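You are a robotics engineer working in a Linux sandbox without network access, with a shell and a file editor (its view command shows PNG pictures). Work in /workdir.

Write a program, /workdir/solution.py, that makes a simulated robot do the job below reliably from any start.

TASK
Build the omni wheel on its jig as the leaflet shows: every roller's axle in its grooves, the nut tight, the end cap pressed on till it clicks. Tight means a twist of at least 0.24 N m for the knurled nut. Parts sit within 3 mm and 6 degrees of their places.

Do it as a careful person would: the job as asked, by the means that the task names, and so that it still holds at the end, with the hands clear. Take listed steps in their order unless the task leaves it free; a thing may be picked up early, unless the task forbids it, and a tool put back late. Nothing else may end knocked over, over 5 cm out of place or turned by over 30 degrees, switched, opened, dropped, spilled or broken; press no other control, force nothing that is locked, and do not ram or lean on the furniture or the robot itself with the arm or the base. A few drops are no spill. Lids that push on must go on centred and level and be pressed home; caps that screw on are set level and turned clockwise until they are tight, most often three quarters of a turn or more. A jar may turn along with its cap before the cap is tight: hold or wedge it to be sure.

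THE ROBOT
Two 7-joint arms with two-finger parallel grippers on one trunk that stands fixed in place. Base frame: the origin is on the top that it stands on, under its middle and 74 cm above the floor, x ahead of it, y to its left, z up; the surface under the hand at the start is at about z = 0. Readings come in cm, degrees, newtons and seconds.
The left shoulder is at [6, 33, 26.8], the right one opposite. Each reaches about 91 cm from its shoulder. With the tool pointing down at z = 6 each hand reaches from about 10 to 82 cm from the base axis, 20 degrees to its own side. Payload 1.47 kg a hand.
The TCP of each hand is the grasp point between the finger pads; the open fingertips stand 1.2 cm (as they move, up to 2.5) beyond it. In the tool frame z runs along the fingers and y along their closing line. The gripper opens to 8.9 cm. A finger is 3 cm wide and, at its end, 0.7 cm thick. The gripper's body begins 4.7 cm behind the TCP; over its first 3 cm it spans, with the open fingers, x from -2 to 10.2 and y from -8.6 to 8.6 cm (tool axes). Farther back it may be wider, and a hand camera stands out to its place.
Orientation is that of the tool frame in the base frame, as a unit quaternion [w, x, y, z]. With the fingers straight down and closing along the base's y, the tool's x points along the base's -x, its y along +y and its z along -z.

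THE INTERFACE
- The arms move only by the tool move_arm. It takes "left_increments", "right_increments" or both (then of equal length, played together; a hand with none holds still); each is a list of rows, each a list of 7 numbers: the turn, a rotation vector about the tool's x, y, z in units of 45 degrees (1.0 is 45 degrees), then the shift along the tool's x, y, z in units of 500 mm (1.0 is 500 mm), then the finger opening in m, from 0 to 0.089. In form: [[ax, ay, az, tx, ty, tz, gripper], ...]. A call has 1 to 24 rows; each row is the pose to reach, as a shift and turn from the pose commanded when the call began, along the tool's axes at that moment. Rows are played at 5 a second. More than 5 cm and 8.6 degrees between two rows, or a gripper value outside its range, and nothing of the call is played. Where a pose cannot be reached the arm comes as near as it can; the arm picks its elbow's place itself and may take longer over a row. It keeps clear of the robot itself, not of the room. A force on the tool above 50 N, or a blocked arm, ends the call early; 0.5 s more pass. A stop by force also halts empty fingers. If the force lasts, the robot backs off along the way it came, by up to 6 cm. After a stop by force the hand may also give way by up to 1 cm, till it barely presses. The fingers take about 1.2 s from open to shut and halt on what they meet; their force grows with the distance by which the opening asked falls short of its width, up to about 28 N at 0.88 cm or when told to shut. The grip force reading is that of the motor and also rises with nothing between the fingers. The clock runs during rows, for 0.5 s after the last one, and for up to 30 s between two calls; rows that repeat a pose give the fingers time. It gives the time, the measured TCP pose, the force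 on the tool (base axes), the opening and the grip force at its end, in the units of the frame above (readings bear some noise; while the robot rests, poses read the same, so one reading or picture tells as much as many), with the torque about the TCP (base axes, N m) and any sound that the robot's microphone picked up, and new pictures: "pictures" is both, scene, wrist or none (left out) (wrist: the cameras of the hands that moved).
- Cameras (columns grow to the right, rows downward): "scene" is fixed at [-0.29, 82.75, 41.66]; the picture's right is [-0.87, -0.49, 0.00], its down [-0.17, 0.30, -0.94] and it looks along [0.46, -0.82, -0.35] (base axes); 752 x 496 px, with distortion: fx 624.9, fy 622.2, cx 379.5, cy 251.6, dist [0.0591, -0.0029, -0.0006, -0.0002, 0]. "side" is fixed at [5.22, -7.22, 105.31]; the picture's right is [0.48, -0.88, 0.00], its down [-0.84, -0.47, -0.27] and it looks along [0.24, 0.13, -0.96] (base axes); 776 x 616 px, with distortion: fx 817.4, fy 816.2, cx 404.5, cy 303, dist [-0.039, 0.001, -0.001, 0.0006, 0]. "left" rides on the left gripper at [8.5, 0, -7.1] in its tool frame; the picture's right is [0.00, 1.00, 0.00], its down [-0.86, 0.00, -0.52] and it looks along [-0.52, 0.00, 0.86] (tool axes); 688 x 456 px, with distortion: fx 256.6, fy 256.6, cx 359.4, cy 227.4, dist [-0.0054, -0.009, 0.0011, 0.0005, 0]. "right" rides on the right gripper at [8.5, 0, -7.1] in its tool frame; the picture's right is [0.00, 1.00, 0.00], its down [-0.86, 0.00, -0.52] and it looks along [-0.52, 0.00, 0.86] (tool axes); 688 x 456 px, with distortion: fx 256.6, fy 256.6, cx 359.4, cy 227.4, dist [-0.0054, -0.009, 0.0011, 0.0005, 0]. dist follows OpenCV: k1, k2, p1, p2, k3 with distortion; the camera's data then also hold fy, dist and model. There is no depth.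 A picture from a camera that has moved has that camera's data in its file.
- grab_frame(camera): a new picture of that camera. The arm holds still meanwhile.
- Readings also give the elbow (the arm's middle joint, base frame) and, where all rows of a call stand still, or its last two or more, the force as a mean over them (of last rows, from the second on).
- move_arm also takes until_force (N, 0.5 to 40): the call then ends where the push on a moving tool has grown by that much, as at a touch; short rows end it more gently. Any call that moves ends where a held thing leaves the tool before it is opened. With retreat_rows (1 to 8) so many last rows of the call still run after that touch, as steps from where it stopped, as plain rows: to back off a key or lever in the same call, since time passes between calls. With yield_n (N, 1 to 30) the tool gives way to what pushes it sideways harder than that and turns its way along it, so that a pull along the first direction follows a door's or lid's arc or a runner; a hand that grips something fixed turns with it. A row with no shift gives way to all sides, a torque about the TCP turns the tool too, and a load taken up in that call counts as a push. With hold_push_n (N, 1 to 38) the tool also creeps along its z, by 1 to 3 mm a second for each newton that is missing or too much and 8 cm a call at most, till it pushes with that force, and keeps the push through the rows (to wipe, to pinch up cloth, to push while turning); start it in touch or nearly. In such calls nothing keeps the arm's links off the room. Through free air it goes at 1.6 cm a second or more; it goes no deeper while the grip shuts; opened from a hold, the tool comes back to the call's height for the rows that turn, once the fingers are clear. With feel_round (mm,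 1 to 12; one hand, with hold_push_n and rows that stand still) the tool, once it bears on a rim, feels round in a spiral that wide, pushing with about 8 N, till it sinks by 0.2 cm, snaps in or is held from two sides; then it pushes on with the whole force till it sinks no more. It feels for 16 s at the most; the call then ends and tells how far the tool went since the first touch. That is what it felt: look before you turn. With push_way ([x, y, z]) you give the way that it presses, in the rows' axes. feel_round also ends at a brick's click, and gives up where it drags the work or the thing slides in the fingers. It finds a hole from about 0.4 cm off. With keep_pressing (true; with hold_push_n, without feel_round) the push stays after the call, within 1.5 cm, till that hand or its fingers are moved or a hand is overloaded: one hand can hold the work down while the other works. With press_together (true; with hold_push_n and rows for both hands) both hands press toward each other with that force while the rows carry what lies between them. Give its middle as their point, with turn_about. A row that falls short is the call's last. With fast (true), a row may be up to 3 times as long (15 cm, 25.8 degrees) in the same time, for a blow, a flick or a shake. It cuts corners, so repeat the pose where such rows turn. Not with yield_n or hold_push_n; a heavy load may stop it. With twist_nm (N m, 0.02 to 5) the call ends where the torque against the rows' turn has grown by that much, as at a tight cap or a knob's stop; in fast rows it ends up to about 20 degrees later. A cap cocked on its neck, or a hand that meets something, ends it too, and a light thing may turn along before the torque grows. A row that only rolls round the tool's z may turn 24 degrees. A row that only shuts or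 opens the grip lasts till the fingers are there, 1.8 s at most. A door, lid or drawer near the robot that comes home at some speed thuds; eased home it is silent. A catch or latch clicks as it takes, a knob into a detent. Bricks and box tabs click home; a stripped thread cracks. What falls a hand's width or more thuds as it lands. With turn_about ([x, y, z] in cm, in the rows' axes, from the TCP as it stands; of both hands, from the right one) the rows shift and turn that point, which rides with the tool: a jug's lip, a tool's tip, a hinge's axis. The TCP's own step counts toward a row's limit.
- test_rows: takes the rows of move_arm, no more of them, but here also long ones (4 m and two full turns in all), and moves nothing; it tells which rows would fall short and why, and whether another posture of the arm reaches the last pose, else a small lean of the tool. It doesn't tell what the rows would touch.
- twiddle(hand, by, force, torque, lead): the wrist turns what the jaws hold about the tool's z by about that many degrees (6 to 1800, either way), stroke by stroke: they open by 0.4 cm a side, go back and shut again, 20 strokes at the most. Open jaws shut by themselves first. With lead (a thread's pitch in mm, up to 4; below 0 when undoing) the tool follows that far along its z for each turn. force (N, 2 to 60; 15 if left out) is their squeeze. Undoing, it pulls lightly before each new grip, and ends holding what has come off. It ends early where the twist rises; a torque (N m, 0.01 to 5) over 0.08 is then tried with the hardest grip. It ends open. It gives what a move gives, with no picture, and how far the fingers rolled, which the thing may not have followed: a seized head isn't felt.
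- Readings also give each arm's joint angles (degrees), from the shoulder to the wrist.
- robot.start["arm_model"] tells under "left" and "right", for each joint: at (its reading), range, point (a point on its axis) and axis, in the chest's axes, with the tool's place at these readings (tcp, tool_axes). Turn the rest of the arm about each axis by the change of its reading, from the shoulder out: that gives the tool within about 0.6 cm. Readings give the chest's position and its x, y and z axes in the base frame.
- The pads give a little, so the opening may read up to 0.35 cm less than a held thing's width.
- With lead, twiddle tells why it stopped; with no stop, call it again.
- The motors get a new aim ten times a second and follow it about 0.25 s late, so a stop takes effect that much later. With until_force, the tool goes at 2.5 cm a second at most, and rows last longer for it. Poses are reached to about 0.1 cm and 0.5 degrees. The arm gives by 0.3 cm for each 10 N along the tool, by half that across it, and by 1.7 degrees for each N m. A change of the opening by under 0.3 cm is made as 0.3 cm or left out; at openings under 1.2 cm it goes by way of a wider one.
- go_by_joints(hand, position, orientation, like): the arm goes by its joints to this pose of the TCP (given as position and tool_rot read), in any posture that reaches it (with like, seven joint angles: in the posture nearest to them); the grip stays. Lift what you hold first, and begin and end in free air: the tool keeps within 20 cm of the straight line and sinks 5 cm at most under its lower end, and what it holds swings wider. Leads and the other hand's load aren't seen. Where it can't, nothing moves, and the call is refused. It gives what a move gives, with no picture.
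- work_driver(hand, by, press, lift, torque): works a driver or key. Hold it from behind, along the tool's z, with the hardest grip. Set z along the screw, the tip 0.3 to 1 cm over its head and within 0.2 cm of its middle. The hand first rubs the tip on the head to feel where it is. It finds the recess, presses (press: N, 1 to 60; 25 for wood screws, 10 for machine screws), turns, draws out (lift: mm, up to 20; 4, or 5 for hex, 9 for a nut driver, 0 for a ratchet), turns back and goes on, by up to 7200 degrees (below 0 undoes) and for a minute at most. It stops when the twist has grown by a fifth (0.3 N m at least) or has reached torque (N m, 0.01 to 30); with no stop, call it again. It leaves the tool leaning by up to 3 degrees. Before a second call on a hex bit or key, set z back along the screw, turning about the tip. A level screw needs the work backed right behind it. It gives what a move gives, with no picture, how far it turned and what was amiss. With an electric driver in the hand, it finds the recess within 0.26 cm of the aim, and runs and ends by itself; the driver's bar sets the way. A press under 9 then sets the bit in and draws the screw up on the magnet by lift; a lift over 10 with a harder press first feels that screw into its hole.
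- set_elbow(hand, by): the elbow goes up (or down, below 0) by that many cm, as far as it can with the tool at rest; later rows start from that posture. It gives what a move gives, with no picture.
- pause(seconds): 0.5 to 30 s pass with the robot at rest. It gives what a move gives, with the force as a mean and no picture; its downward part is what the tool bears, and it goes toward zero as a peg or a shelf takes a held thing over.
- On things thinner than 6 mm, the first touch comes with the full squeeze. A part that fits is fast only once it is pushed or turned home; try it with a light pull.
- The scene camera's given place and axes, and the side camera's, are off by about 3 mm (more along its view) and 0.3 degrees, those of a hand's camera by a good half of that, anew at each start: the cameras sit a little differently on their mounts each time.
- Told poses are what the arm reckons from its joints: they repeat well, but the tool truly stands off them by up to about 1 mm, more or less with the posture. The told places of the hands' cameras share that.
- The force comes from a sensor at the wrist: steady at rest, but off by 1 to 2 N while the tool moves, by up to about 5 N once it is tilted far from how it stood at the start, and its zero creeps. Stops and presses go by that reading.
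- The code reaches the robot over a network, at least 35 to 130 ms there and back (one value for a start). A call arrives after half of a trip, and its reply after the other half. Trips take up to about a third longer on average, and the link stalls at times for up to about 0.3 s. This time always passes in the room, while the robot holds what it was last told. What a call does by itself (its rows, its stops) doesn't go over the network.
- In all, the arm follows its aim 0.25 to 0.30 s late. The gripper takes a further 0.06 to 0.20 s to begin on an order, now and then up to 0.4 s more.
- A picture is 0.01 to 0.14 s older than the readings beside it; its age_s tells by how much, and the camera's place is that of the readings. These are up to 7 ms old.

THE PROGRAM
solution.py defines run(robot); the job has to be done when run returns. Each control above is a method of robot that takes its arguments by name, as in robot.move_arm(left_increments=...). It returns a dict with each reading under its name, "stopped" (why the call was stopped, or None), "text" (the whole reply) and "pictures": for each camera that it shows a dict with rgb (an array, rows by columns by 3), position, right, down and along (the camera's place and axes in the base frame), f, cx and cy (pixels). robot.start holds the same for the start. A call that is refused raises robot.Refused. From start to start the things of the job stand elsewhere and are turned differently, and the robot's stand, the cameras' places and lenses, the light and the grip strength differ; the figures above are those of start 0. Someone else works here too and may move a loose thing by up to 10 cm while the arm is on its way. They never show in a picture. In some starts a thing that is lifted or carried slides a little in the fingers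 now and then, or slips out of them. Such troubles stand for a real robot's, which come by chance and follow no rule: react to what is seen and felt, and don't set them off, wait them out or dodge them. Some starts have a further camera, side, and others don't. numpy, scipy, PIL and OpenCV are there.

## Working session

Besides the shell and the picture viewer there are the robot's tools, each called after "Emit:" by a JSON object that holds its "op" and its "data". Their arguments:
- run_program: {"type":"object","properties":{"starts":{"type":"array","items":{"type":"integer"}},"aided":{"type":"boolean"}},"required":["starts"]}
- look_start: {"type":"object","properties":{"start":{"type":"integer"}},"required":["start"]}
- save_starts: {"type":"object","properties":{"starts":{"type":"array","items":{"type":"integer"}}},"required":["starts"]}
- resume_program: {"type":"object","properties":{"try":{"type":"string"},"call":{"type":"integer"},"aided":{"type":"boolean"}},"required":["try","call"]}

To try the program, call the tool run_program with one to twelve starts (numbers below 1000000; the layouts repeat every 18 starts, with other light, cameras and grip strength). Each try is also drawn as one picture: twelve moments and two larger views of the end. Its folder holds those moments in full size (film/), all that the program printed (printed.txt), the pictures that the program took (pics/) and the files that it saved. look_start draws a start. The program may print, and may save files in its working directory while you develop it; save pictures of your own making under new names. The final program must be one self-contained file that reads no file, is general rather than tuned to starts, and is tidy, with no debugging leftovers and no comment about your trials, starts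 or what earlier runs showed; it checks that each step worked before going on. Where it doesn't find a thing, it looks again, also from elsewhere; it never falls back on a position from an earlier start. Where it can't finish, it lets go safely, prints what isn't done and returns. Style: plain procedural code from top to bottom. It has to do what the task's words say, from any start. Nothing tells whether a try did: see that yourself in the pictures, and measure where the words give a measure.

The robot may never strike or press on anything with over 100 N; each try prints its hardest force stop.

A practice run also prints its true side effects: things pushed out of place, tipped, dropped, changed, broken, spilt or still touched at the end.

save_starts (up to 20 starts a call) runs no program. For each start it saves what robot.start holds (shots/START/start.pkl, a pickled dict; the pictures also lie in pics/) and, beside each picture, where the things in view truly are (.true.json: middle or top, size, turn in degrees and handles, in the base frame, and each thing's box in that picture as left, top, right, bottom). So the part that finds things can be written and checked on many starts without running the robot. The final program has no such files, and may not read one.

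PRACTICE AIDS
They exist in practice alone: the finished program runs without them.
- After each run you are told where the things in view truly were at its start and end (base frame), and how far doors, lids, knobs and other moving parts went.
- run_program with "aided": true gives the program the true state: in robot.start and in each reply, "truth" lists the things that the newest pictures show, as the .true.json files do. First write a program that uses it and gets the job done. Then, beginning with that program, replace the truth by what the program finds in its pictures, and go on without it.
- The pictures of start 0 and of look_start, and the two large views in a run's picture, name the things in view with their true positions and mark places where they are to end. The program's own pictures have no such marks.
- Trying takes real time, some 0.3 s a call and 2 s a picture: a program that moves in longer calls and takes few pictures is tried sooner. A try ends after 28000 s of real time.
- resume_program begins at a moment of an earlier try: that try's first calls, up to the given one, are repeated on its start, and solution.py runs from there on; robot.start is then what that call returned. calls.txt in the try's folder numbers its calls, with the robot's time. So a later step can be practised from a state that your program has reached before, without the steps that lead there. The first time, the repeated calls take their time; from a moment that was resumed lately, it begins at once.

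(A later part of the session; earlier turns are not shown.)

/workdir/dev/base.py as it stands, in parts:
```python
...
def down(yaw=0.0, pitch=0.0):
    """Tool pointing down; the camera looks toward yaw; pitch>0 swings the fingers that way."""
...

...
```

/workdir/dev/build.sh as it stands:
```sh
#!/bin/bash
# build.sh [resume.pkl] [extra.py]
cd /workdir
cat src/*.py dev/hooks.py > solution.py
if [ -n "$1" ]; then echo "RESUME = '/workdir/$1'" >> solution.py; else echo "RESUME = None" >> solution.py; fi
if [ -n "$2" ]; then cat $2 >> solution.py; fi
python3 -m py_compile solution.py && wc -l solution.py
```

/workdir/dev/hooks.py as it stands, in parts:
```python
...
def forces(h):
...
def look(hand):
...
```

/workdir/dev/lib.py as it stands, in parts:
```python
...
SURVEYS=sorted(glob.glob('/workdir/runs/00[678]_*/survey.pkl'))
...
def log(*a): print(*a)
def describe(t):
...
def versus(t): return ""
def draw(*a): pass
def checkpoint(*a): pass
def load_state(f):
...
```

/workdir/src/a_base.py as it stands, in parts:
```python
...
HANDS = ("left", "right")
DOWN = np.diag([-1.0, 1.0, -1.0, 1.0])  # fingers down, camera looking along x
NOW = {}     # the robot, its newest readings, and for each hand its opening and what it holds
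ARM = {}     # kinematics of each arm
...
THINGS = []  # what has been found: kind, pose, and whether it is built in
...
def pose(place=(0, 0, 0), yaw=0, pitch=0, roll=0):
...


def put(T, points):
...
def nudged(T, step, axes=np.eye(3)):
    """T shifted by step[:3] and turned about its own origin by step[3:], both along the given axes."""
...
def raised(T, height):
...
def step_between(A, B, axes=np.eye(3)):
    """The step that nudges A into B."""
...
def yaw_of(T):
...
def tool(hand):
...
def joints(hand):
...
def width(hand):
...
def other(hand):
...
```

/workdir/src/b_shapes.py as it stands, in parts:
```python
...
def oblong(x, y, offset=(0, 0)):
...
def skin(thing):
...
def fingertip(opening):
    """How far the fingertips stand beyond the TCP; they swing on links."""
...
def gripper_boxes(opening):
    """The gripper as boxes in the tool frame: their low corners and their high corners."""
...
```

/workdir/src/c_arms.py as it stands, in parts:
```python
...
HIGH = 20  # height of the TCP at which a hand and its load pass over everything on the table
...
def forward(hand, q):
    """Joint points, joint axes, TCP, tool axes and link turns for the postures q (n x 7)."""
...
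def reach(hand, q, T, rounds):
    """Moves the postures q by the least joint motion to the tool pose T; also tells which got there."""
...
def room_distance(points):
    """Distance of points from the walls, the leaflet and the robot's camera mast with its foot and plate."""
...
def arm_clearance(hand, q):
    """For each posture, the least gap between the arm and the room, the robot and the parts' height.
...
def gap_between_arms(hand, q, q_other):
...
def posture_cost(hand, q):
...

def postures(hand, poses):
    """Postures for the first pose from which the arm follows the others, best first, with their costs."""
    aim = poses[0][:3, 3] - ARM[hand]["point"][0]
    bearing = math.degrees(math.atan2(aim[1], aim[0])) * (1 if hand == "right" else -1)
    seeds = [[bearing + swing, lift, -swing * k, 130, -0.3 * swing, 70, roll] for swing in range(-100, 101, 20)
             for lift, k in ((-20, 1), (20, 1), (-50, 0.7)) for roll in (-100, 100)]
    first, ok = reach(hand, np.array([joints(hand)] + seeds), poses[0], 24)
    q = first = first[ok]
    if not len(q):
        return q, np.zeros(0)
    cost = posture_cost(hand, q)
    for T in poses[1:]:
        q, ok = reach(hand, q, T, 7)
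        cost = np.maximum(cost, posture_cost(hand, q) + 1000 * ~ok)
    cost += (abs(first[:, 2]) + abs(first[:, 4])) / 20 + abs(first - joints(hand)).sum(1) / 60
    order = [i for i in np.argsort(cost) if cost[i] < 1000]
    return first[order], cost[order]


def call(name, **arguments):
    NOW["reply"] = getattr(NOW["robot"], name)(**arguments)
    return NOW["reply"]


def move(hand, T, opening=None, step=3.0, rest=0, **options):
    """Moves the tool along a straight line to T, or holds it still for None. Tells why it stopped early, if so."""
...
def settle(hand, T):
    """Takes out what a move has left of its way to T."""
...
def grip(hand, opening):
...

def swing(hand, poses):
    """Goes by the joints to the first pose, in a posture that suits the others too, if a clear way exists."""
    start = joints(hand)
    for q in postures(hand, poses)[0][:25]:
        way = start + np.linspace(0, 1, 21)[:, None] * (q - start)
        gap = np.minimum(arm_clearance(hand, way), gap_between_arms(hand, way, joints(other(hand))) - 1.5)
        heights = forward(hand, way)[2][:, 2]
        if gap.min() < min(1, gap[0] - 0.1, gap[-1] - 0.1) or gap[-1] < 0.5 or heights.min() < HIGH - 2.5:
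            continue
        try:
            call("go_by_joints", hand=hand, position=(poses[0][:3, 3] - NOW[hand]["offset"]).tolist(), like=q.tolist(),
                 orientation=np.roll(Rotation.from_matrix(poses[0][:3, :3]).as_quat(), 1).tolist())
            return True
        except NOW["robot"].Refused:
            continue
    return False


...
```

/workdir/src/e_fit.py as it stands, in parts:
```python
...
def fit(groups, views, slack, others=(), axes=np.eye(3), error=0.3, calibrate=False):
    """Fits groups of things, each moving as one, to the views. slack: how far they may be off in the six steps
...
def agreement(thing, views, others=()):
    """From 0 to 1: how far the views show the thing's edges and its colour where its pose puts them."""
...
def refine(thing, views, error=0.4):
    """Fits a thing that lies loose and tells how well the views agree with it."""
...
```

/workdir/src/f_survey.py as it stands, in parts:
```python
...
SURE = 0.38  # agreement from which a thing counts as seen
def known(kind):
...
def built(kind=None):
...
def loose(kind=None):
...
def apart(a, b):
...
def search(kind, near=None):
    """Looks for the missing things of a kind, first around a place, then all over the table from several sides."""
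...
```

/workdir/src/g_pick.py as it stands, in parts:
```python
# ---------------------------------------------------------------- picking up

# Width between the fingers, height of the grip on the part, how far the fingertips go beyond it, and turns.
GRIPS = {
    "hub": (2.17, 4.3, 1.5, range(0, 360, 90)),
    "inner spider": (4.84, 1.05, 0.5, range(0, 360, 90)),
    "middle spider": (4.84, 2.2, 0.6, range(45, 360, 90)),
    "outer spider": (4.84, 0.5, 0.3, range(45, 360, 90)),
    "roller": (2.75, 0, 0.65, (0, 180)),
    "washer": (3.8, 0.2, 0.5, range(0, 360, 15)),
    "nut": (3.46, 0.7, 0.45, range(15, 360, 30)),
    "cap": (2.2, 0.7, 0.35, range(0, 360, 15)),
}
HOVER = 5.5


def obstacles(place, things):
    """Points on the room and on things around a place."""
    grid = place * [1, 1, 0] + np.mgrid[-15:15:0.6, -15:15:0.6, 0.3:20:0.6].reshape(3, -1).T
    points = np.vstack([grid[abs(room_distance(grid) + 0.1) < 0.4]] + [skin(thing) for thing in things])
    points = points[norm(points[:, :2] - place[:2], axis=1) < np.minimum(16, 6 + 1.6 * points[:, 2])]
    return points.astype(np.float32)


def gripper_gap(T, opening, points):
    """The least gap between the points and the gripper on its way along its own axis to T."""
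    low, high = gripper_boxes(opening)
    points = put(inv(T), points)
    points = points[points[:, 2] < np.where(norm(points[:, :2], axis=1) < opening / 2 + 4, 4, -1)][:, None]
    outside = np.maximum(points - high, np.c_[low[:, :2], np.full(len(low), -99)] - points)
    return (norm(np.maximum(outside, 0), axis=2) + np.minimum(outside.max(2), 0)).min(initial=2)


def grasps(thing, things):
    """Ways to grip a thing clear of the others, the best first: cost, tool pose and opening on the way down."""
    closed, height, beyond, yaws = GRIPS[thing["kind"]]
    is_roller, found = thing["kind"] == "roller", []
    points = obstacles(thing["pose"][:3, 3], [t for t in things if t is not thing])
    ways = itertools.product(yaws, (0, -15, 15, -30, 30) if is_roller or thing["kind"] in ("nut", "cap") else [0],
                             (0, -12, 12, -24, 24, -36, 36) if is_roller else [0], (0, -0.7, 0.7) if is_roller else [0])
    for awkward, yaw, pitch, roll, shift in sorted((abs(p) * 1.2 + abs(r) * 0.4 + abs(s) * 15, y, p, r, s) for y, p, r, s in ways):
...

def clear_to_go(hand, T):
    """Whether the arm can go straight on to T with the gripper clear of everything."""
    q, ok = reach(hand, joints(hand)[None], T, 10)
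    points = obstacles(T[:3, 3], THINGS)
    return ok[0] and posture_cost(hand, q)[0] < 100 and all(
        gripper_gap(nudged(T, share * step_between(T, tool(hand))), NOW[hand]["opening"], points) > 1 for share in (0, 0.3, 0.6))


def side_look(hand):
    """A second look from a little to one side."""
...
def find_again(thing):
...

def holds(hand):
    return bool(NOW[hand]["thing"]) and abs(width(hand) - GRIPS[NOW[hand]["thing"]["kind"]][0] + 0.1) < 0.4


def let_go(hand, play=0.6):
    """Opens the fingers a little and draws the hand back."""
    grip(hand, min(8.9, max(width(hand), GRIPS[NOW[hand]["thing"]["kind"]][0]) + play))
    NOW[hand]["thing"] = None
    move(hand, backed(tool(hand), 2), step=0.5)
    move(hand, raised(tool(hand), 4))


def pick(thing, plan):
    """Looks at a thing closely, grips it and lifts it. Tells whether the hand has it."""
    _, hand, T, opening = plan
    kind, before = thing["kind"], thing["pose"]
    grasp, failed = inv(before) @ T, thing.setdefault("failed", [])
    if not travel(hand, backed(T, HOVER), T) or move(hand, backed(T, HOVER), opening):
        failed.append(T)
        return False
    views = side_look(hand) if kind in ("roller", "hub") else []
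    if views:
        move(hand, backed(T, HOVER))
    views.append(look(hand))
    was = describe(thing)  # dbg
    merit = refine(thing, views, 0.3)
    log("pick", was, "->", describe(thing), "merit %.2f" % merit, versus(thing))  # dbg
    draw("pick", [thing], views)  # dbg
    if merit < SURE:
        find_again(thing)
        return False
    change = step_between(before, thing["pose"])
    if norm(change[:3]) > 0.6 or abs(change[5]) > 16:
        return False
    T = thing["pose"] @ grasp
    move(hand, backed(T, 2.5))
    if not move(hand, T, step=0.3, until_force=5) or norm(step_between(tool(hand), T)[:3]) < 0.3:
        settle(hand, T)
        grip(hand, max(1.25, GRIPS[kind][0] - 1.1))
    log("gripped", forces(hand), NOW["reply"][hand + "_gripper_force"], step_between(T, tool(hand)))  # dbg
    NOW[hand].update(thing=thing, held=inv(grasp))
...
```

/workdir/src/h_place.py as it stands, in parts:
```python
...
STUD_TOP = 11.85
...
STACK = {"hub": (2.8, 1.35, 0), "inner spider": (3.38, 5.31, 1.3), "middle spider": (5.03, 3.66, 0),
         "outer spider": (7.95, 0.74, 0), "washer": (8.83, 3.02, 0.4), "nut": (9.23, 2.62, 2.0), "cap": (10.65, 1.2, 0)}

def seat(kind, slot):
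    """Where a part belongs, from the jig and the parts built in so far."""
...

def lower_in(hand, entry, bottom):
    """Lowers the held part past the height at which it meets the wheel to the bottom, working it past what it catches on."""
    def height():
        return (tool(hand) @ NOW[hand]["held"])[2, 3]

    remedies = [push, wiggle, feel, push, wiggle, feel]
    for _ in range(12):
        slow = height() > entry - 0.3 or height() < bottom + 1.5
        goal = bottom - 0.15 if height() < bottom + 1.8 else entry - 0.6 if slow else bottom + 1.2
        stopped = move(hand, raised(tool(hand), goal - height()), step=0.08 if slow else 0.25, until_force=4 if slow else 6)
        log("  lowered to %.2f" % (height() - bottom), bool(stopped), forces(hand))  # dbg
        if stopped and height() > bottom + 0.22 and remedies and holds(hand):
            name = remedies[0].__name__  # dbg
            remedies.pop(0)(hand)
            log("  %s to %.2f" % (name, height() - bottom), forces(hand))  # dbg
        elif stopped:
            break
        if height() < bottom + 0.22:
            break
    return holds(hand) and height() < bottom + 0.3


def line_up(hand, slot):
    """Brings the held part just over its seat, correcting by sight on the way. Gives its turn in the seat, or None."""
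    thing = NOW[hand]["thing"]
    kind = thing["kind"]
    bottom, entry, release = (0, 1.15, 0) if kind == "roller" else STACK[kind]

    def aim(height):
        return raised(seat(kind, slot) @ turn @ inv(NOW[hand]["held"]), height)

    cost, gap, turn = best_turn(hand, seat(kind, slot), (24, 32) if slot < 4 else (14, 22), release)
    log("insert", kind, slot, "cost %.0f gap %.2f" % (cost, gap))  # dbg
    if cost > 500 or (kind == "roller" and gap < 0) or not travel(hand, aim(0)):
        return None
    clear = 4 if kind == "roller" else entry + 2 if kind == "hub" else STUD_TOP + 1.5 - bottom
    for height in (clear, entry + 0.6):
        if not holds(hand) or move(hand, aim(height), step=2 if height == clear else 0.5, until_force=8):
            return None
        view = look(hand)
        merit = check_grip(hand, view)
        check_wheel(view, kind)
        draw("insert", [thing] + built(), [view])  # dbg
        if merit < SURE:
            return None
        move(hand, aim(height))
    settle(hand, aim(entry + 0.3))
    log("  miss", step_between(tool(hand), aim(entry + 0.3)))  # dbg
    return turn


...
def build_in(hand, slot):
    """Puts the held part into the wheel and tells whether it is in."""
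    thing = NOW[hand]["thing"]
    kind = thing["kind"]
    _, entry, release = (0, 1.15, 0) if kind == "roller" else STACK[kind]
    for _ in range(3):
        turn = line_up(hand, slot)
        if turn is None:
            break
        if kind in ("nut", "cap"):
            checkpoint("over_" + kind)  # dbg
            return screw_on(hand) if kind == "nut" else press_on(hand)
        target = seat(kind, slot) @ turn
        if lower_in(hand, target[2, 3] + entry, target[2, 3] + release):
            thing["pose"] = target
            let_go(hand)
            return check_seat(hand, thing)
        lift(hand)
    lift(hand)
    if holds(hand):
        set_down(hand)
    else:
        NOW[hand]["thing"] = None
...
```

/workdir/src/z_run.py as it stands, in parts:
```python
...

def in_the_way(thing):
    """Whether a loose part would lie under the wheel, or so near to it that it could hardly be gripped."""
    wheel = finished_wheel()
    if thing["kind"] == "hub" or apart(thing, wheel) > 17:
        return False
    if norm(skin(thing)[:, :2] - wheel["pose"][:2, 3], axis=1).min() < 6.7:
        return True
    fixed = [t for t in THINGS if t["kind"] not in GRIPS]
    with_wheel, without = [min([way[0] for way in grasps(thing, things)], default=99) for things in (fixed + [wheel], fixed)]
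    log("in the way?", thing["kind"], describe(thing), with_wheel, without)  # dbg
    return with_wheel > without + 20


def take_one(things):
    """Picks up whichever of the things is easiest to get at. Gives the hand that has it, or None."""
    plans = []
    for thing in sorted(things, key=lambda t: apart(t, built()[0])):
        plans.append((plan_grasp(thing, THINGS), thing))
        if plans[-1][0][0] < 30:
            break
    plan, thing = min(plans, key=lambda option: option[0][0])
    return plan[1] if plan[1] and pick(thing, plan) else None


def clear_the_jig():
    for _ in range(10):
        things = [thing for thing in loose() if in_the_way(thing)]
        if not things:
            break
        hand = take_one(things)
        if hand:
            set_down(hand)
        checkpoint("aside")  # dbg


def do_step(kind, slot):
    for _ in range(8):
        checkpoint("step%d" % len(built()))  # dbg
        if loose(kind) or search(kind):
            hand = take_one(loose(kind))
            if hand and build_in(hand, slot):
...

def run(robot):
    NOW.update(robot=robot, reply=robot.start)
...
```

```bash
cd /workdir && python3 - <<'EOF'
def sub(path, old, new, count=1):
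    s=open(path).read()
    assert old in s, (path, old[:60])
    open(path,'w').write(s.replace(old,new,count))
s=open('src/c_arms.py').read()
old=s[s.index('def postures(hand, poses):'):s.index('def call(name')]
s=s.replace(old,'''def postures(hand, poses):
    """Runs of postures in which the arm follows the poses, best first, with their costs."""
    aim = poses[0][:3, 3] - ARM[hand]["point"][0]
    bearing = math.degrees(math.atan2(aim[1], aim[0])) * (1 if hand == "right" else -1)
    seeds = [[bearing + swing, lift, -swing * k, 130, -0.3 * swing, 70, roll] for swing in range(-100, 101, 20)
             for lift, k in ((-20, 1), (20, 1), (-50, 0.7)) for roll in (-100, 100)]
    first, ok = reach(hand, np.array([joints(hand)] + seeds), poses[0], 24)
    run = [first[ok]]
    if not ok.any():
        return [], np.zeros(0)
    cost = posture_cost(hand, run[0])
    for T in poses[1:]:
        q, ok = reach(hand, run[-1], T, 7)
        run, cost = run + [q], np.maximum(cost, posture_cost(hand, q) + 1000 * ~ok)
    cost += (abs(run[0][:, 2]) + abs(run[0][:, 4])) / 20 + abs(run[0] - joints(hand)).sum(1) / 60
    order = [i for i in np.argsort(cost) if cost[i] < 1000]
    return np.stack(run, 1)[order], cost[order]


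''')
i=s.index('def swing(hand, poses):')
s=s[:i]+'''def way_to(hand, run):
    """The postures from the present one to the end of a run, or None if the room or the parts are in the way."""
    way = joints(hand) + np.linspace(0, 1, 21)[:, None] * (run[0] - joints(hand))
    gap, heights = arm_clearance(hand, way), forward(hand, way)[2][:, 2]
    if gap.min() > min(1, gap[0] - 0.1, gap[-1] - 0.1) and heights.min() > min(HIGH, heights[0]) - 2.5:
        return np.vstack([way, run[1:]])
    return None


def clear_of_other(hand, way, q_other):
    gap = gap_between_arms(hand, way, q_other)
    return gap.min() > min(2, gap[0] - 0.1) and gap[-1] > 1.5


def swing(hand, T, q):
    try:
        call("go_by_joints", hand=hand, position=(T[:3, 3] - NOW[hand]["offset"]).tolist(), like=q.tolist(),
             orientation=np.roll(Rotation.from_matrix(T[:3, :3]).as_quat(), 1).tolist())
    except NOW["robot"].Refused:
        return False
    return norm(step_between(tool(hand), T)[:3]) < 1


def rest_poses(hand):
    side = 1 if hand == "left" else -1
    return [pose([33, 35 * side, 33]) @ DOWN, pose([30, 33 * side, 66], 0, -40) @ DOWN]


def park(hand, passing=None):
    """Takes a hand out of the way; if postures of the other arm are given, out of their way too."""
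    if passing is None and any(norm((tool(hand) - T)[:3, 3]) < 2 for T in rest_poses(hand)):
        return True
    lift(hand)
    for _ in range(2):
        for T in rest_poses(hand):
            for run in postures(hand, [T])[0]:
                if passing is None or clear_of_other(other(hand), passing, run[0]):
                    way = way_to(hand, run)
                    if way is not None and clear_of_other(hand, way, joints(other(hand))) and swing(hand, T, run[0]):
                        return True
        log("park: no way", hand, passing is None, joints(hand))  # dbg
        if passing is not None:
            break
        move(hand, above_middle(hand))
    return False


def above(T):
    return raised(T, max(0, HIGH - T[2, 3]))


def above_middle(hand):
    """The tool as it is turned now, high over the middle of the table."""
    return nudged(tool(hand), [28, 0, 28] - tool(hand)[:3, 3])


def travel(hand, *poses):
    """Brings the tool over the table to above the first pose, ready to go on through all of them."""
    poses = [above(poses[0]), *poses]
    if not len(postures(hand, poses)[0]):
        return False
    park(other(hand))
    lift(hand)
    for detour in (None, rest_poses(hand)[0], pose([30, 0, 30]) @ DOWN):
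        if detour is not None:
            log("travel: detour", hand, joints(hand))  # dbg
            if not go_over(hand, [detour]):
                continue
        if go_over(hand, poses):
            return True
    return False


def go_over(hand, poses):
    """Goes by the joints to the first pose, in a posture that suits the others too; the other arm makes room."""
    ways = [way for run in postures(hand, poses)[0][:25] for way in [way_to(hand, run)] if way is not None]
    for way in ways:
        if clear_of_other(hand, way, joints(other(hand))) and swing(hand, poses[0], way[20]):
            return True
    log("go over: making room", hand, len(ways))  # dbg
    return any(park(other(hand), way) and swing(hand, poses[0], way[20]) for way in ways[:8])


'''
open('src/c_arms.py','w').write(s)

s=open('src/g_pick.py').read()
a=s.index('def clear_to_go'); b=s.index('def holds(hand)')
keep=s[a:b]
s='''# ---------------------------------------------------------------- picking up

# Width between the fingers, height of the grip on the part, how far the fingertips go beyond it, and turns.
GRIPS = {
    "hub": (2.17, 4.3, 1.5, range(0, 360, 90)),
    "inner spider": (4.84, 1.05, 0.5, range(0, 360, 90)),
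    "middle spider": (4.84, 2.2, 0.6, range(45, 360, 90)),
    "outer spider": (4.84, 0.5, 0.3, range(45, 360, 90)),
    "roller": (2.75, 0, 0.65, (0, 180)),
    "washer": (3.8, 0.2, 0.5, range(0, 360, 15)),
    "nut": (3.46, 0.7, 0.45, range(15, 360, 30)),
    "cap": (2.2, 0.7, 0.35, range(0, 360, 15)),
}
AXLE = 6.0    # a roller that is hemmed in can be taken by the ends of its axle
HOVER = 5.5
REGRIP = 40   # cost of having to put a part down and take it anew


def obstacles(place, things):
    """Points on the room and on things around a place, thinned out with their distance."""
    grid = place * [1, 1, 0] + np.mgrid[-15:15:0.6, -15:15:0.6, 0.3:20:0.6].reshape(3, -1).T
    points = np.vstack([grid[abs(room_distance(grid) + 0.1) < 0.4]] + [skin(thing) for thing in things])
    points = points[norm(points[:, :2] - place[:2], axis=1) < np.minimum(16, 6.5 + 1.6 * points[:, 2])]
    cell = np.where(norm(points - place, axis=1) < 5.5, 0.2, 0.5)[:, None]
    return points[np.unique((points // cell + 512) @ [1 << 20, 1 << 10, 1], return_index=True)[1]]


def gripper_gap(T, opening, points):
    """The least gap between the points and the gripper on its way along its own axis to T."""
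    low, high = gripper_boxes(opening)
    x, y, z = put(inv(T), points).T.astype(np.float32)
    near = (x > -6) & (x < 11.5) & (abs(y) < 9.5) & (z < np.where((abs(x) < 3) & (abs(y) < opening / 2 + 3), 4, -1))
    x, y, z = x[near, None], y[near, None], z[near, None]
    outside = np.array([np.maximum(x - high[:, 0], low[:, 0] - x), np.maximum(y - high[:, 1], low[:, 1] - y), z - high[:, 2]])
    return (norm(np.maximum(outside, 0), axis=0) + np.minimum(outside.max(0), 0)).min(initial=2)


def grip_choices(kind):
    """Grips on a kind of part, the plainest first: cost, width, turn, leans, and the place of the part on the pads."""
    closed, _, beyond, yaws = GRIPS[kind]
    leaning = [(pitch, shift) for pitch in (-15, 15, -30, 30, -45, 45) for shift in (0, math.copysign(0.9, pitch))]
    choices = [(closed, yaw, pitch, 0, shift, beyond) for yaw in yaws for pitch, shift in [(0, 0)] + leaning]
    if kind == "roller":
        leaning += [(0, 0), (0, -0.8), (0, 0.8)]
        choices = [(closed, yaw, pitch, roll, shift, depth) for yaw in yaws for pitch, shift in leaning
                   for roll in (0, -12, 12, -24, 24, -36, 36) for depth in (beyond, 0.3)]
        choices += [(AXLE, yaw, pitch, 0, shift, 0.6) for yaw in (90, -90) for pitch, shift in leaning]
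    return sorted((REGRIP * (across != closed or pitch != 0) + 0.3 * abs(pitch) + 0.4 * abs(roll) + 15 * abs(shift)
                   + 60 * (beyond - depth), across, yaw, pitch, roll, shift, depth) for across, yaw, pitch, roll, shift, depth in choices)


def grasps(thing, things):
    """Ways to grip a thing clear of the others, the best first: cost, tool pose, width and opening on the way down."""
    kind, found = thing["kind"], []
    points = obstacles(thing["pose"][:3, 3], [t for t in things if t is not thing])
    for cost, closed, yaw, pitch, roll, shift, depth in grip_choices(kind):
        if len(found) > 11 and cost > sorted(way[0] for way in found)[11]:
            break
        T = thing["pose"] @ pose([0, 0, GRIPS[kind][1]], yaw, pitch, roll) @ DOWN @ pose([-shift, 0, depth - fingertip(closed)])
        tips = put(T, np.c_[oblong(1.5, closed / 2 + 0.9), np.full(4, fingertip(closed))])
        short = max(0, 0.12 - tips[:, 2].min()) / -T[2, 2]
        if T[2, 2] > -0.65 or depth - short < {"washer": 0.05, "roller": 0.25}.get(kind, 0.15):
            continue
        T = backed(T, short)
        for play in (1.6, 0.8):
            gap = gripper_gap(T, closed + play, points)
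            gap = min(gap, gripper_gap(T, closed, points) + 0.1) if gap > 0.03 else gap
            if gap > 0.03:
                found.append((cost + 60 * short + 6 * (play < 1) + 150 * max(0, 0.6 - gap) ** 2, T, closed, closed + play))
            if gap > 0.5 or gap < -0.45:
                break
    return sorted(found, key=lambda way: way[0])


def backed(T, distance):
    return T @ pose([0, 0, -distance])


def plan_grasp(thing, handicap):
    """The best way to a thing, given a further cost for each hand: cost, hand, tool pose, width and opening."""
    best = (1000, None, None, None, None)
    if thing["kind"] == "roller":
        thing["pose"] = pose(thing["pose"][:3, 3], yaw_of(thing["pose"]), -math.degrees(math.asin(thing["pose"][2, 0])))
    for cost, T, closed, opening in grasps(thing, THINGS)[:30]:
        for hand in HANDS:
            total = cost + handicap[hand] + norm(T[:2, 3] - ARM[hand]["point"][0, :2]) / 8
            total += 25 * sum(h == hand and norm(step_between(T, tried)) < 3 for h, tried in thing.get("failed", []))
            if total < best[0]:
                total += postures(hand, [above(backed(T, HOVER)), backed(T, HOVER), T])[1].min(initial=1000)
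                best = min(best, (total, hand, T, closed, opening), key=lambda way: way[0])
    log("plan", thing["kind"], describe(thing), "cost %.0f" % best[0], best[1], best[1] and (step_between(thing["pose"], best[2] @ DOWN, thing["pose"][:3, :3])[:3].round(1), Rotation.from_matrix((inv(thing["pose"]) @ best[2] @ DOWN)[:3, :3]).as_euler("ZYX", degrees=True).round(), round(best[4], 2)))  # dbg
    return best


'''+keep+'''def holds(hand):
    return bool(NOW[hand]["thing"]) and abs(width(hand) - NOW[hand]["closed"] + 0.1) < 0.4


def let_go(hand):
    """Opens the fingers a little and draws the hand back."""
    grip(hand, min(8.9, max(width(hand), NOW[hand]["closed"]) + 0.6))
    NOW[hand]["thing"] = None
    move(hand, backed(tool(hand), 2), step=0.5)
    move(hand, raised(tool(hand), 4))


def pick(thing, plan):
    """Looks at a thing closely, grips it and lifts it. Tells whether the hand has it."""
    _, hand, T, closed, opening = plan
    before, failed = thing["pose"], thing.setdefault("failed", [])
    grasp = inv(before) @ T
    if not travel(hand, backed(T, HOVER), T) or move(hand, backed(T, HOVER), opening):
        failed.append((hand, T))
        return False
    views = side_look(hand) if thing["kind"] in ("roller", "hub") else []
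    if views:
        move(hand, backed(T, HOVER))
    views.append(look(hand))
    was = describe(thing)  # dbg
    merit = refine(thing, views, 0.3)
    log("pick", was, "->", describe(thing), "merit %.2f" % merit, versus(thing))  # dbg
    draw("pick", [thing], views)  # dbg
    if merit < SURE:
        find_again(thing)
        return False
    change = step_between(before, thing["pose"])
    if norm(change[:3]) > 0.6 or abs(change[5]) > 16:
        return False
    T = thing["pose"] @ grasp
    move(hand, backed(T, 2.5))
    if not move(hand, T, step=0.3, until_force=5) or norm(step_between(tool(hand), T)[:3]) < 0.3:
        settle(hand, T)
        grip(hand, max(1.25, closed - 1.1))
    log("gripped", forces(hand), NOW["reply"][hand + "_gripper_force"], step_between(T, tool(hand)))  # dbg
    NOW[hand].update(thing=thing, held=inv(grasp), closed=closed, origin=thing["pose"])
    if not holds(hand):
        failed.append((hand, T))
        let_go(hand)
        return False
    failed.clear()
    move(hand, backed(tool(hand), 3), step=1)
    if room_distance(skin(thing) * [1, 1, 0] + [0, 0, 9.7]).min() < 1 and thing["pose"][0, 3] < 20:
        move(hand, nudged(tool(hand), [4, 0, 1]), step=1)
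    lift(hand)
    return True


def check_grip(hand, view):
    """Measures how the part sits in the fingers, where it may have slid, and tells how well the view agrees."""
    thing, axes = NOW[hand]["thing"], view["tool"][:3, :3]
    slack = [0.2, 0.05, 0.2, 0.5, 0.7 if thing["kind"] == "roller" else 2, 1.5]
    sinks = np.arange(0, 3.3 if thing["kind"] == "hub" else 1.3, 0.4)
    starts = [[0, 0, z, 0, 0, 0] for z in sinks] + [[x, 0, z, 0, pitch, 0] for pitch in (0, -10, 10, -22, 22)
                                                    for x in (0, -0.6, 0.6) for z in [-0.4, *sinks]]
    best = {"merit": -1}
    for count, start in enumerate(starts):
        if count >= len(sinks) and best["merit"] > 0.5:
            break
        trial = {**thing, "pose": nudged(view["tool"] @ NOW[hand]["held"], start, axes)}
        fit([[trial]], [view], slack if count < len(sinks) else np.add(slack, [0, 0, 0, 0, 4, 0]), built(), axes, 0.25)
        trial["merit"] = agreement(trial, [view], built()) - 0.02 * (count > 0)
        best = max(best, trial, key=lambda t: t["merit"])
    thing["pose"], held = best["pose"], inv(view["tool"]) @ best["pose"]
    log("  grip", step_between(NOW[hand]["held"], held), "merit %.2f" % best["merit"], count, versus(thing))  # dbg
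    if best["merit"] > SURE:
        NOW[hand]["held"] = held
    return best["merit"]


def best_turn(hand, thing, held, target, leans, height):
    """Of a held part's poses that look alike at the target, the one that suits the arm and leaves the gripper
    most room when the part is a given height above it: cost, room and turn."""
    if thing["kind"] == "roller":
        roll = math.degrees(math.atan2(-held[2, 1], -held[2, 2]))
        turns = [(abs(lean - leans[0]) / 2, pose(roll=lean) @ pose(yaw=flip) @ pose(roll=roll))
                 for lean in leans for flip in (0, 180)]
    else:
        turns = [(0, pose(yaw=yaw)) for yaw in range(0, 360, 45 if thing["kind"] in ("washer", "nut", "cap") else 90)]
    options, points = [], obstacles(target[:3, 3], [t for t in THINGS if t is not thing])
    across = AXLE if thing["kind"] == "roller" and abs(held[1, 0]) > 0.7 else GRIPS[thing["kind"]][0]
    for cost, turn in turns:
        T = target @ turn @ inv(held)
        gap = gripper_gap(raised(T, height), across + 0.6, points)
        costs = postures(hand, [above(T), raised(T, 6), T])[1]
        options.append((cost + costs.min(initial=1000) + 100 * max(0, 0.5 - gap) ** 2, gap, turn))
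    return min(options, key=lambda option: option[0])


def finished_wheel():
    return {"kind": "wheel", "pose": known("jig")[0]["pose"]}


def free_spots(hand):
    """Places on the table with room all round for the held part, best in reach of both hands."""
    thing = NOW[hand]["thing"]
    spots = np.mgrid[14:54:1.0, -44:44:1.0, 8:9].reshape(3, -1).T
    points = np.vstack([skin(t)[::7, :2] for t in [*THINGS, finished_wheel()] if t is not thing])
    room = np.minimum(cKDTree(points).query(spots[:, :2])[0], room_distance(spots) - 4) - (6.2 if "spider" in thing["kind"] else 3.2)
    cost = 15 * np.maximum(0, 2 - room) ** 2 + 1000 * (room < 0.3) + norm(spots[:, :2] - [30, 0], axis=1) / 4
    cost += 3 * np.maximum(0, 14.5 - norm(spots[:, :2] - finished_wheel()["pose"][:2, 3], axis=1)) ** 2
    for side in HANDS:
        far = norm(spots[:, :2] - ARM[side]["point"][0, :2], axis=1)
        cost += ((far < 28) | (far > 62)) * (1000 if side == hand else REGRIP)
    found = []
    for spot in spots[np.argsort(cost)[:(cost < 1000).sum()]] * [1, 1, 0]:
        if len(found) < 5 and all(norm(spot - earlier) > 4 for earlier in found):
            found.append(spot)
    return [spot + [0, 0, 1.39 * (thing["kind"] == "roller")] for spot in found]


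def set_down(hand):
    """Puts the held part down on a free spot of the table, or else back where it came from."""
    thing, state = NOW[hand]["thing"], NOW[hand]
    for place in [pose(spot, yaw) for spot in free_spots(hand) for yaw in (0, 90)] + [None]:
        cost, _, turn = (0, 0, None) if place is None else best_turn(hand, thing, state["held"], place, [0], 0)
        target = state["origin"] if place is None else place @ turn
        log("  spot", target[:3, 3], "cost %.0f" % cost)  # dbg
        if cost < 60 and travel(hand, target @ inv(state["held"])):
            break
    else:
        target = pose(tool(hand)[:3, 3] * [1, 1, 0]) @ pose([0, 0, state["origin"][2, 3]])
    move(hand, raised(target @ inv(state["held"]), 4.5))
    if holds(hand):
        view = look(hand)
        check_grip(hand, view)
        draw("aside", [thing], [view])  # dbg
        if not move(hand, raised(target @ inv(state["held"]), 0.7), step=0.4, until_force=5):
            move(hand, raised(target @ inv(state["held"]), -0.5), step=0.08, until_force=3)
        log("  set down", step_between(target, tool(hand) @ state["held"]), forces(hand))  # dbg
    thing["pose"] = target
    let_go(hand)


'''
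open('src/g_pick.py','w').write(s)

sub('src/h_place.py','''def lower_in(hand, entry, bottom):''','''def lower_in(hand, entry, bottom, margin):''')
sub('src/h_place.py','''        if stopped and height() > bottom + 0.22 and remedies and holds(hand):
            name = remedies[0].__name__  # dbg
            remedies.pop(0)(hand)
            log("  %s to %.2f" % (name, height() - bottom), forces(hand))  # dbg
        elif stopped:
            break
        if height() < bottom + 0.22:
            break
    return holds(hand) and height() < bottom + 0.3
''','''        if stopped and height() > bottom + margin and holds(hand):
            view = look(hand)
            check_grip(hand, view)
            draw("caught", [NOW[hand]["thing"]] + built(), [view])  # dbg
        if height() < bottom + margin or not holds(hand) or (stopped and not remedies):
            break
        if stopped:
            name = remedies[0].__name__  # dbg
            remedies.pop(0)(hand)
            log("  %s to %.2f" % (name, height() - bottom), forces(hand))  # dbg
    return holds(hand) and height() < bottom + margin
''')
sub('src/h_place.py','''    bottom, entry, release = (0, 1.15, 0) if kind == "roller" else STACK[kind]

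''','''    bottom, entry, _ = STACK[kind]

''')
sub('src/h_place.py','''    cost, gap, turn = best_turn(hand, seat(kind, slot), (24, 32) if slot < 4 else (14, 22), release)
    log("insert", kind, slot, "cost %.0f gap %.2f" % (cost, gap))  # dbg
    if cost > 500 or (kind == "roller" and gap < 0) or not travel(hand, aim(0)):
        return None
    clear = 4 if kind == "roller" else entry + 2 if kind == "hub" else STUD_TOP + 1.5 - bottom
''','''    turn = turn_in_seat(hand, thing, NOW[hand]["held"], slot)
    if turn is None or not travel(hand, aim(0)):
        return None
    clear = entry + 3.5 if kind in ("roller", "hub") else STUD_TOP + 1.5 - bottom
''')
sub('src/h_place.py','''def line_up(hand, slot):''','''def turn_in_seat(hand, thing, held, slot):
    """How a part held thus is best turned in its seat, or None if the hand can't put it in."""
    kind = thing["kind"]
    cost, gap, turn = best_turn(hand, thing, held, seat(kind, slot), (24, 32) if slot < 4 else (14, 22), STACK[kind][2])
    log("  turn in seat", hand, kind, slot, "cost %.0f gap %.2f" % (cost, gap))  # dbg
    upright = -held[2, 2] > 0.99 if kind != "roller" else abs(held[1, 0]) < 0.5 and gap > -0.05
    return turn if cost < 200 and upright else None


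def line_up(hand, slot):''')
sub('src/h_place.py','''    _, entry, release = (0, 1.15, 0) if kind == "roller" else STACK[kind]
    for _ in range(3):''','''    _, entry, release = STACK[kind]
    for _ in range(3):''')
sub('src/h_place.py','target[2, 3] + release):','target[2, 3] + release, 0.5 if kind == "hub" else 0.24):')
sub('src/h_place.py','"cap": (10.65, 1.2, 0)}','"cap": (10.65, 1.2, 0),\n         "roller": (None, 1.15, 0)}')

s=open('src/z_run.py').read()
old=s[s.index('def in_the_way'):s.index('def run(robot)')]
s=s.replace(old,'''def in_the_way(thing):
    """Whether a loose part would lie under the wheel, or so near to it that it could hardly be gripped."""
    wheel = finished_wheel()
    if thing["kind"] == "hub" or apart(thing, wheel) > 17:
        return False
    if norm(skin(thing)[:, :2] - wheel["pose"][:2, 3], axis=1).min() < 6.7:
        return True
    fixed = [t for t in THINGS if t["kind"] not in GRIPS]
    with_wheel, without = [min([way[0] for way in grasps(thing, things)], default=200) for things in (fixed + [wheel], fixed)]
    log("in the way?", thing["kind"], describe(thing), round(with_wheel), round(without))  # dbg
    return with_wheel > without + 20


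def take_one(things, handicap):
    """Picks up whichever of the things is easiest to get at. Gives the hand that has it, or None."""
    plans = []
    for thing in sorted(things, key=lambda t: apart(t, built()[0]) + 50 * t.get("hard", 0)):
        plans.append((plan_grasp(thing, handicap), thing))
        thing["hard"] = plans[-1][0][0] > 35
        if not thing["hard"]:
            break
    plan, thing = min(plans, key=lambda option: option[0][0])
    return plan[1] if plan[1] and pick(thing, plan) else None


def clear_the_jig():
    for _ in range(12):
        for thing in loose():
            if "in the way" not in thing:
                thing["in the way"] = in_the_way(thing)
        things = [thing for thing in loose() if thing["in the way"]]
        if not things:
            break
        hand = take_one(things, dict.fromkeys(HANDS, 0))
        if hand:
            NOW[hand]["thing"]["in the way"] = False
            set_down(hand)
        checkpoint("aside")  # dbg


def do_step(kind, slot):
    closed, height, beyond, yaws = GRIPS[kind]
    plain = inv(pose([0, 0, height], yaws[0]) @ DOWN @ pose([0, 0, beyond - fingertip(closed)]))
    handicap = {hand: 2 * REGRIP * (turn_in_seat(hand, {"kind": kind}, plain, slot) is None) for hand in HANDS}
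    for _ in range(8):
        checkpoint("step%d" % len(built()))  # dbg
        if loose(kind) or search(kind):
            hand = take_one(loose(kind), handicap)
            if hand and build_in(hand, slot):
                return True
    return False


''')
open('src/z_run.py','w').write(s)
EOF
cat > dev/t6.py <<'EOF'
from lib import *
for f in ('010_start8/c047.pkl','010_start13/c048.pkl'):
    load_state(f)
    for t in loose():
        t0=time.time(); w=in_the_way(t); p=plan_grasp(t,{'left':0,'right':0}); print('   way',w,'%.1fs'%(time.time()-t0))
    NOW['right']['thing']=loose('roller')[0]; print([s[:2].tolist() for s in free_spots('right')])
EOF
dev/build.sh; cd dev; python3 t6.py 2>&1 | sed 's/array//g' | cut -c1-170 | paste -s -d' \n' | head -70
```

```text
1433 solution.py
in the way? inner spider (19.56 -25.06 -0.00 y45.1 t0.0) 0 0 plan inner spider (19.56 -25.06 -0.00 y45.1 t0.0) cost 13 left (([ 0. , -0. ,  2.8]), ([180.,   0.,   0.]), 6.44)
   way False 0.5s plan middle spider (35.34 -24.27 0.00 y2.3 t0.0) cost 6 right (([-0. , -0. ,  3.9]), ([-135.,    0.,    0.]), 6.44)
   way False 0.3s plan outer spider (20.09 -44.13 -0.00 y20.4 t0.0) cost 1000 None None
   way False 0.3s in the way? roller (38.22 -14.44 1.40 y11.9 t-2.2) 0 0
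plan roller (38.22 -14.44 1.40 y11.9 t-2.2) cost 9 right (([ 0. , -0. ,  1.8]), ([-0.,  0., -0.]), 4.35)    way False 0.2s
plan roller (8.25 9.52 1.31 y62.8 t2.4) cost 8 right (([-0. ,  0. ,  1.8]), ([180.,   0.,   0.]), 4.35)    way False 0.2s
plan roller (7.01 -10.76 1.27 y157.3 t-1.7) cost 26 left (([-0. ,  0. ,  1.8]), ([ 0.,  0., -0.]), 3.55)    way False 0.2s
in the way? roller (21.93 -0.02 1.26 y12.3 t-0.5) 44 43 plan roller (21.93 -0.02 1.26 y12.3 t-0.5) cost 49 right (([ 0. , -0. ,  1.5]), ([-90.,   0.,   0.]), 7.6)
   way False 0.7s plan roller (30.62 17.62 1.82 y0.8 t1.6) cost 11 right (([ 0. , -0. ,  1.8]), ([0., 0., 0.]), 4.35)
   way False 0.5s in the way? roller (10.43 -0.55 1.26 y53.5 t1.8) 59 59
plan roller (10.43 -0.55 1.26 y53.5 t1.8) cost 77 right (([ 1. , -0. ,  1.7]), ([180., -30.,   0.]), 4.35)    way False 0.7s
in the way? roller (9.34 -5.41 1.23 y59.5 t-2.1) 93 48 plan roller (9.34 -5.41 1.23 y59.5 t-2.1) cost 102 left (([-0.5, -0.5,  2. ]), ([180.,  15., -12.]), 3.55)
   way True 0.6s in the way? roller (30.10 2.86 1.75 y81.1 t3.9) 55 43
plan roller (30.10 2.86 1.75 y81.1 t3.9) cost 51 right (([ 0. , -0. ,  1.5]), ([-90.,   0.,   0.]), 7.6)    way False 1.1s
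plan washer (38.71 9.02 1.00 y0.0 t0.0) cost 8 left (([-0. ,  0. ,  2.1]), ([-75.,   0.,   0.]), 5.4)    way False 0.4s
in the way? nut (33.60 -6.91 -0.00 y-8.8 t0.0) 2 0 plan nut (33.60 -6.91 -0.00 y-8.8 t0.0) cost 6 right (([-0. ,  0. ,  2.7]), ([-75.,   0.,   0.]), 5.06)
   way False 0.6s in the way? cap (40.00 -9.35 -0.00 y0.0 t0.0) 0 0
plan cap (40.00 -9.35 -0.00 y0.0 t0.0) cost 7 right (([ 0. , -0. ,  2.9]), ([-105.,    0.,    0.]), 3.8)    way False 0.7s
plan hub (38.49 -0.48 -0.00 y1.1 t0.0) cost 7 right (([0. , 0. , 5.3]), ([-90.,   0.,   0.]), 3.77)    way False 0.2s
[[39.0, 17.0], [43.0, 15.0], [37.0, -14.0], [27.0, 25.0], [23.0, 26.0]] plan inner spider (5.92 -16.64 -0.00 y46.0 t0.0) cost 10 left (([-0. , -0. ,  2.8]), ([-90.,   0.,   0.]), 6.44)
   way False 0.4s plan middle spider (34.23 -14.24 -0.00 y-1.6 t0.0) cost 5 right (([0. , 0. , 3.9]), ([-135.,    0.,    0.]), 6.44)
   way False 0.4s plan outer spider (43.46 -32.03 -0.00 y53.4 t0.0) cost 7 right (([ 0. , -0. ,  2.5]), ([135.,   0.,   0.]), 6.44)
   way False 0.2s plan roller (9.12 19.00 1.47 y46.5 t1.9) cost 14 right (([ 0. , -0.4,  1.8]), ([180.,   0., -12.]), 4.35)
   way False 0.8s in the way? roller (19.24 -12.14 1.20 y2.6 t-2.0) 10 0
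plan roller (19.24 -12.14 1.20 y2.6 t-2.0) cost 10 left (([0. , 0. , 1.8]), ([ 0.,  0., -0.]), 4.35)    way False 0.3s
in the way? roller (21.56 13.01 1.84 y2.4 t-2.8) 10 0 plan roller (21.56 13.01 1.84 y2.4 t-2.8) cost 9 right (([-0. ,  0. ,  1.8]), ([0., 0., 0.]), 4.35)
   way False 0.8s in the way? roller (12.18 7.27 1.23 y169.5 t-2.9) 0 0
plan roller (12.18 7.27 1.23 y169.5 t-2.9) cost 7 right (([0. , 0. , 1.8]), ([180.,   0.,   0.]), 4.35)    way False 0.3s
plan roller (16.04 2.13 1.20 y1.6 t7.3) cost 9 right (([-0. ,  0. ,  1.8]), ([180.,   0.,   0.]), 4.35)    way True 0.1s
plan roller (21.13 26.78 2.02 y2.2 t-1.7) cost 22 right (([-0. , -0. ,  1.8]), ([180.,   0.,   0.]), 3.55)    way False 0.7s
plan roller (21.29 22.18 2.03 y1.6 t-2.5) cost 20 right (([-0. ,  0. ,  1.8]), ([-0.,  0., -0.]), 3.55)    way False 0.8s
plan roller (30.95 28.74 1.98 y-3.9 t0.7) cost 13 right (([-0. , -0. ,  1.8]), ([-0.,  0., -0.]), 4.35)    way False 0.6s
plan washer (39.24 17.14 1.00 y-0.0 t0.0) cost 9 left (([0. , 0. , 2.1]), ([90.,  0.,  0.]), 5.4)    way False 0.7s
plan nut (40.28 29.92 0.00 y24.0 t0.0) cost 8 left (([ 0. , -0. ,  2.7]), ([15.,  0.,  0.]), 5.06)    way False 0.6s
in the way? cap (9.36 -2.94 -0.00 y-0.0 t0.0) 75 75 plan cap (9.36 -2.94 -0.00 y-0.0 t0.0) cost 82 right (([0.6, 0.2, 2.9]), ([15., 15.,  0.]), 3.8)
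   way False 0.4s plan hub (36.71 -0.72 -0.00 y24.4 t0.0) cost 7 right (([ 0. , -0. ,  5.3]), ([-90.,   0.,   0.]), 3.77)
   way False 0.4s [[37.0, 7.0], [40.0, -6.0], [40.0, 10.0], [33.0, 8.0], [34.0, -26.0]]
```

```bash
cd /workdir/dev && cat > t7.py <<'EOF'
from lib import *
load_state('010_start8/c047.pkl')
hand='right'
for r in (14,16,18,20,22,24):
  for z in (2.5,8,20):
    T=pose([6+r*np.cos(-.67),-33+r*np.sin(-.67),z],-38+180)@DOWN
    T2=pose([6+r*np.cos(-.67),-33+r*np.sin(-.67),z],-38)@DOWN
    out=[]
    for TT in (T,T2):
        seeds=np.array([[-38+s,l,-s*k,130,-.3*s,70,roll] for s in range(-100,101,20) for l,k in ((-20,1),(20,1),(-50,.7)) for roll in (-100,100)],float)
        q,ok=reach(hand,seeds,TT,60); q=q[ok]
        if len(q):
            g=arm_clearance(hand,q); i=np.argmax(g-q[:,3]*.1)
            out.append('%s gap %.1f minJ4 %.0f'%(q[i].round(),g[i],q[:,3].min()))
    print(r,z,out)
allp=[]
for f in SURVEYS:
    d=pickle.load(open(f,'rb')); tr={}
    for v in d['views']:
        for t in v['truth']: tr[(t['name'],tuple(t['centre']))]=t
    for (n,c) in tr:
        if n in ('roller holder','leaflet','washer rest'): continue
        dl,dr=norm(np.array(c[:2])-[6,33]),norm(np.array(c[:2])-[6,-33])
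        if (min(dl,dr)<24 and max(dl,dr)>62): print(f.split('/')[-2],n,c,round(dl),round(dr))
EOF
python3 t7.py
```

```text
14 2.5 ['[ 57. -46. -72. 176. 111. -48.  89.] gap -2.2 minJ4 176']
14 8 []
14 20 ['[ 21. -98. -32. 166. -34. 110.  52.] gap 3.5 minJ4 166', '[  17.  -96.  -31.  167.  -32.  107. -132.] gap -2.1 minJ4 167']
16 2.5 []
16 8 []
16 20 ['[ 23. -94. -36. 164. -37. 107.  51.] gap 5.4 minJ4 164', '[  19.  -92.  -34.  165.  -36.  104. -132.] gap -0.1 minJ4 165']
18 2.5 ['[  6. -73. -81. 180. -81.  73.  44.] gap 4.2 minJ4 180', '[   4.  -67.  -78.  181.  -79.   67. -137.] gap 1.8 minJ4 181']
18 8 ['[  7. -86. -64. 178. -64.  87.  43.] gap 5.3 minJ4 178', '[   4.  -82.  -61.  179.  -61.   83. -139.] gap 1.8 minJ4 179']
18 20 ['[ 24. -90. -39. 162. -40. 104.  51.] gap 7.4 minJ4 162', '[  20.  -87.  -38.  163.  -39.  101. -133.] gap 1.9 minJ4 163']
20 2.5 ['[ 14. -70. -83. 176. -81.  70.  47.] gap 6.4 minJ4 176', '[  12.  -64.  -80.  176.  -78.   64. -134.] gap 3.8 minJ4 176']
20 8 ['[ 13. -81. -66. 174. -66.  83.  46.] gap 7.3 minJ4 174', '[  10.  -76.  -64.  175.  -63.   79. -136.] gap 3.8 minJ4 175']
20 20 ['[ 21. -83. -41. 161. -41.  97.  46.] gap 9.3 minJ4 160', '[  22.  -83.  -41.  161.  -41.   98. -133.] gap 3.9 minJ4 161']
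22 2.5 ['[ 20. -67. -84. 172. -81.  69.  50.] gap 7.4 minJ4 172', '[  19.  -61.  -82.  172.  -78.   62. -132.] gap 5.8 minJ4 172']
22 8 ['[ 18. -77. -69. 171. -67.  81.  47.] gap 9.3 minJ4 171', '[  16.  -72.  -66.  171.  -64.   76. -135.] gap 5.8 minJ4 171']
22 20 ['[ 18. -74. -42. 159. -40.  90.  42.] gap 10.6 minJ4 158', '[  24.  -80.  -44.  158.  -43.   96. -133.] gap 5.9 minJ4 158']
24 2.5 ['[ 26. -66. -85. 168. -80.  67.  51.] gap 7.4 minJ4 168', '[  25.  -59.  -84.  168.  -77.   61. -130.] gap 7.4 minJ4 168']
24 8 ['[ 15. -58. -64. 168. -59.  64.  42.] gap 10.5 minJ4 167', '[  21.  -68.  -69.  167.  -65.   73. -134.] gap 7.8 minJ4 167']
24 20 ['[ 18. -69. -44. 157. -40.  86.  40.] gap 10.6 minJ4 155', '[  26.  -76.  -47.  155.  -45.   93. -133.] gap 7.9 minJ4 155']
006_start18 roller (24.8, 35.6, 2.0) 19 71
006_start19 outer spider (20.8, -31.8, 0.5) 66 15
006_start19 roller (25.3, 29.6, 2.0) 20 66
006_start20 outer spider (24.8, -33.1, 0.5) 69 19
007_start21 roller (24.5, 32.9, 2.0) 19 68
007_start22 outer spider (18.9, -31.0, 0.5) 65 13
007_start23 roller (26.2, 35.9, 2.0) 20 72
007_start23 roller (25.4, 31.4, 2.0) 19 67
007_start25 roller (24.9, 29.8, 2.0) 19 66
007_start26 outer spider (20.0, -44.1, 0.5) 78 18
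007_start27 roller (23.0, 28.8, 2.0) 18 64
007_start28 outer spider (28.7, -29.1, 0.5) 66 23
007_start28 roller (23.2, 30.2, 2.0) 17 65
008_start30 roller (24.5, 32.9, 2.0) 19 68
008_start30 roller (24.5, 28.3, 2.0) 19 64
008_start32 outer spider (22.5, -34.6, 0.5) 70 17
008_start32 roller (24.4, 37.3, 2.0) 19 73
008_start32 roller (24.0, 32.7, 2.0) 18 68
008_start33 outer spider (22.9, -37.0, 0.5) 72 17
008_start33 roller (27.7, 27.7, 2.0) 22 64
008_start34 outer spider (22.3, -35.9, 0.5) 71 17
008_start35 roller (26.5, 32.8, 2.0) 21 69
```

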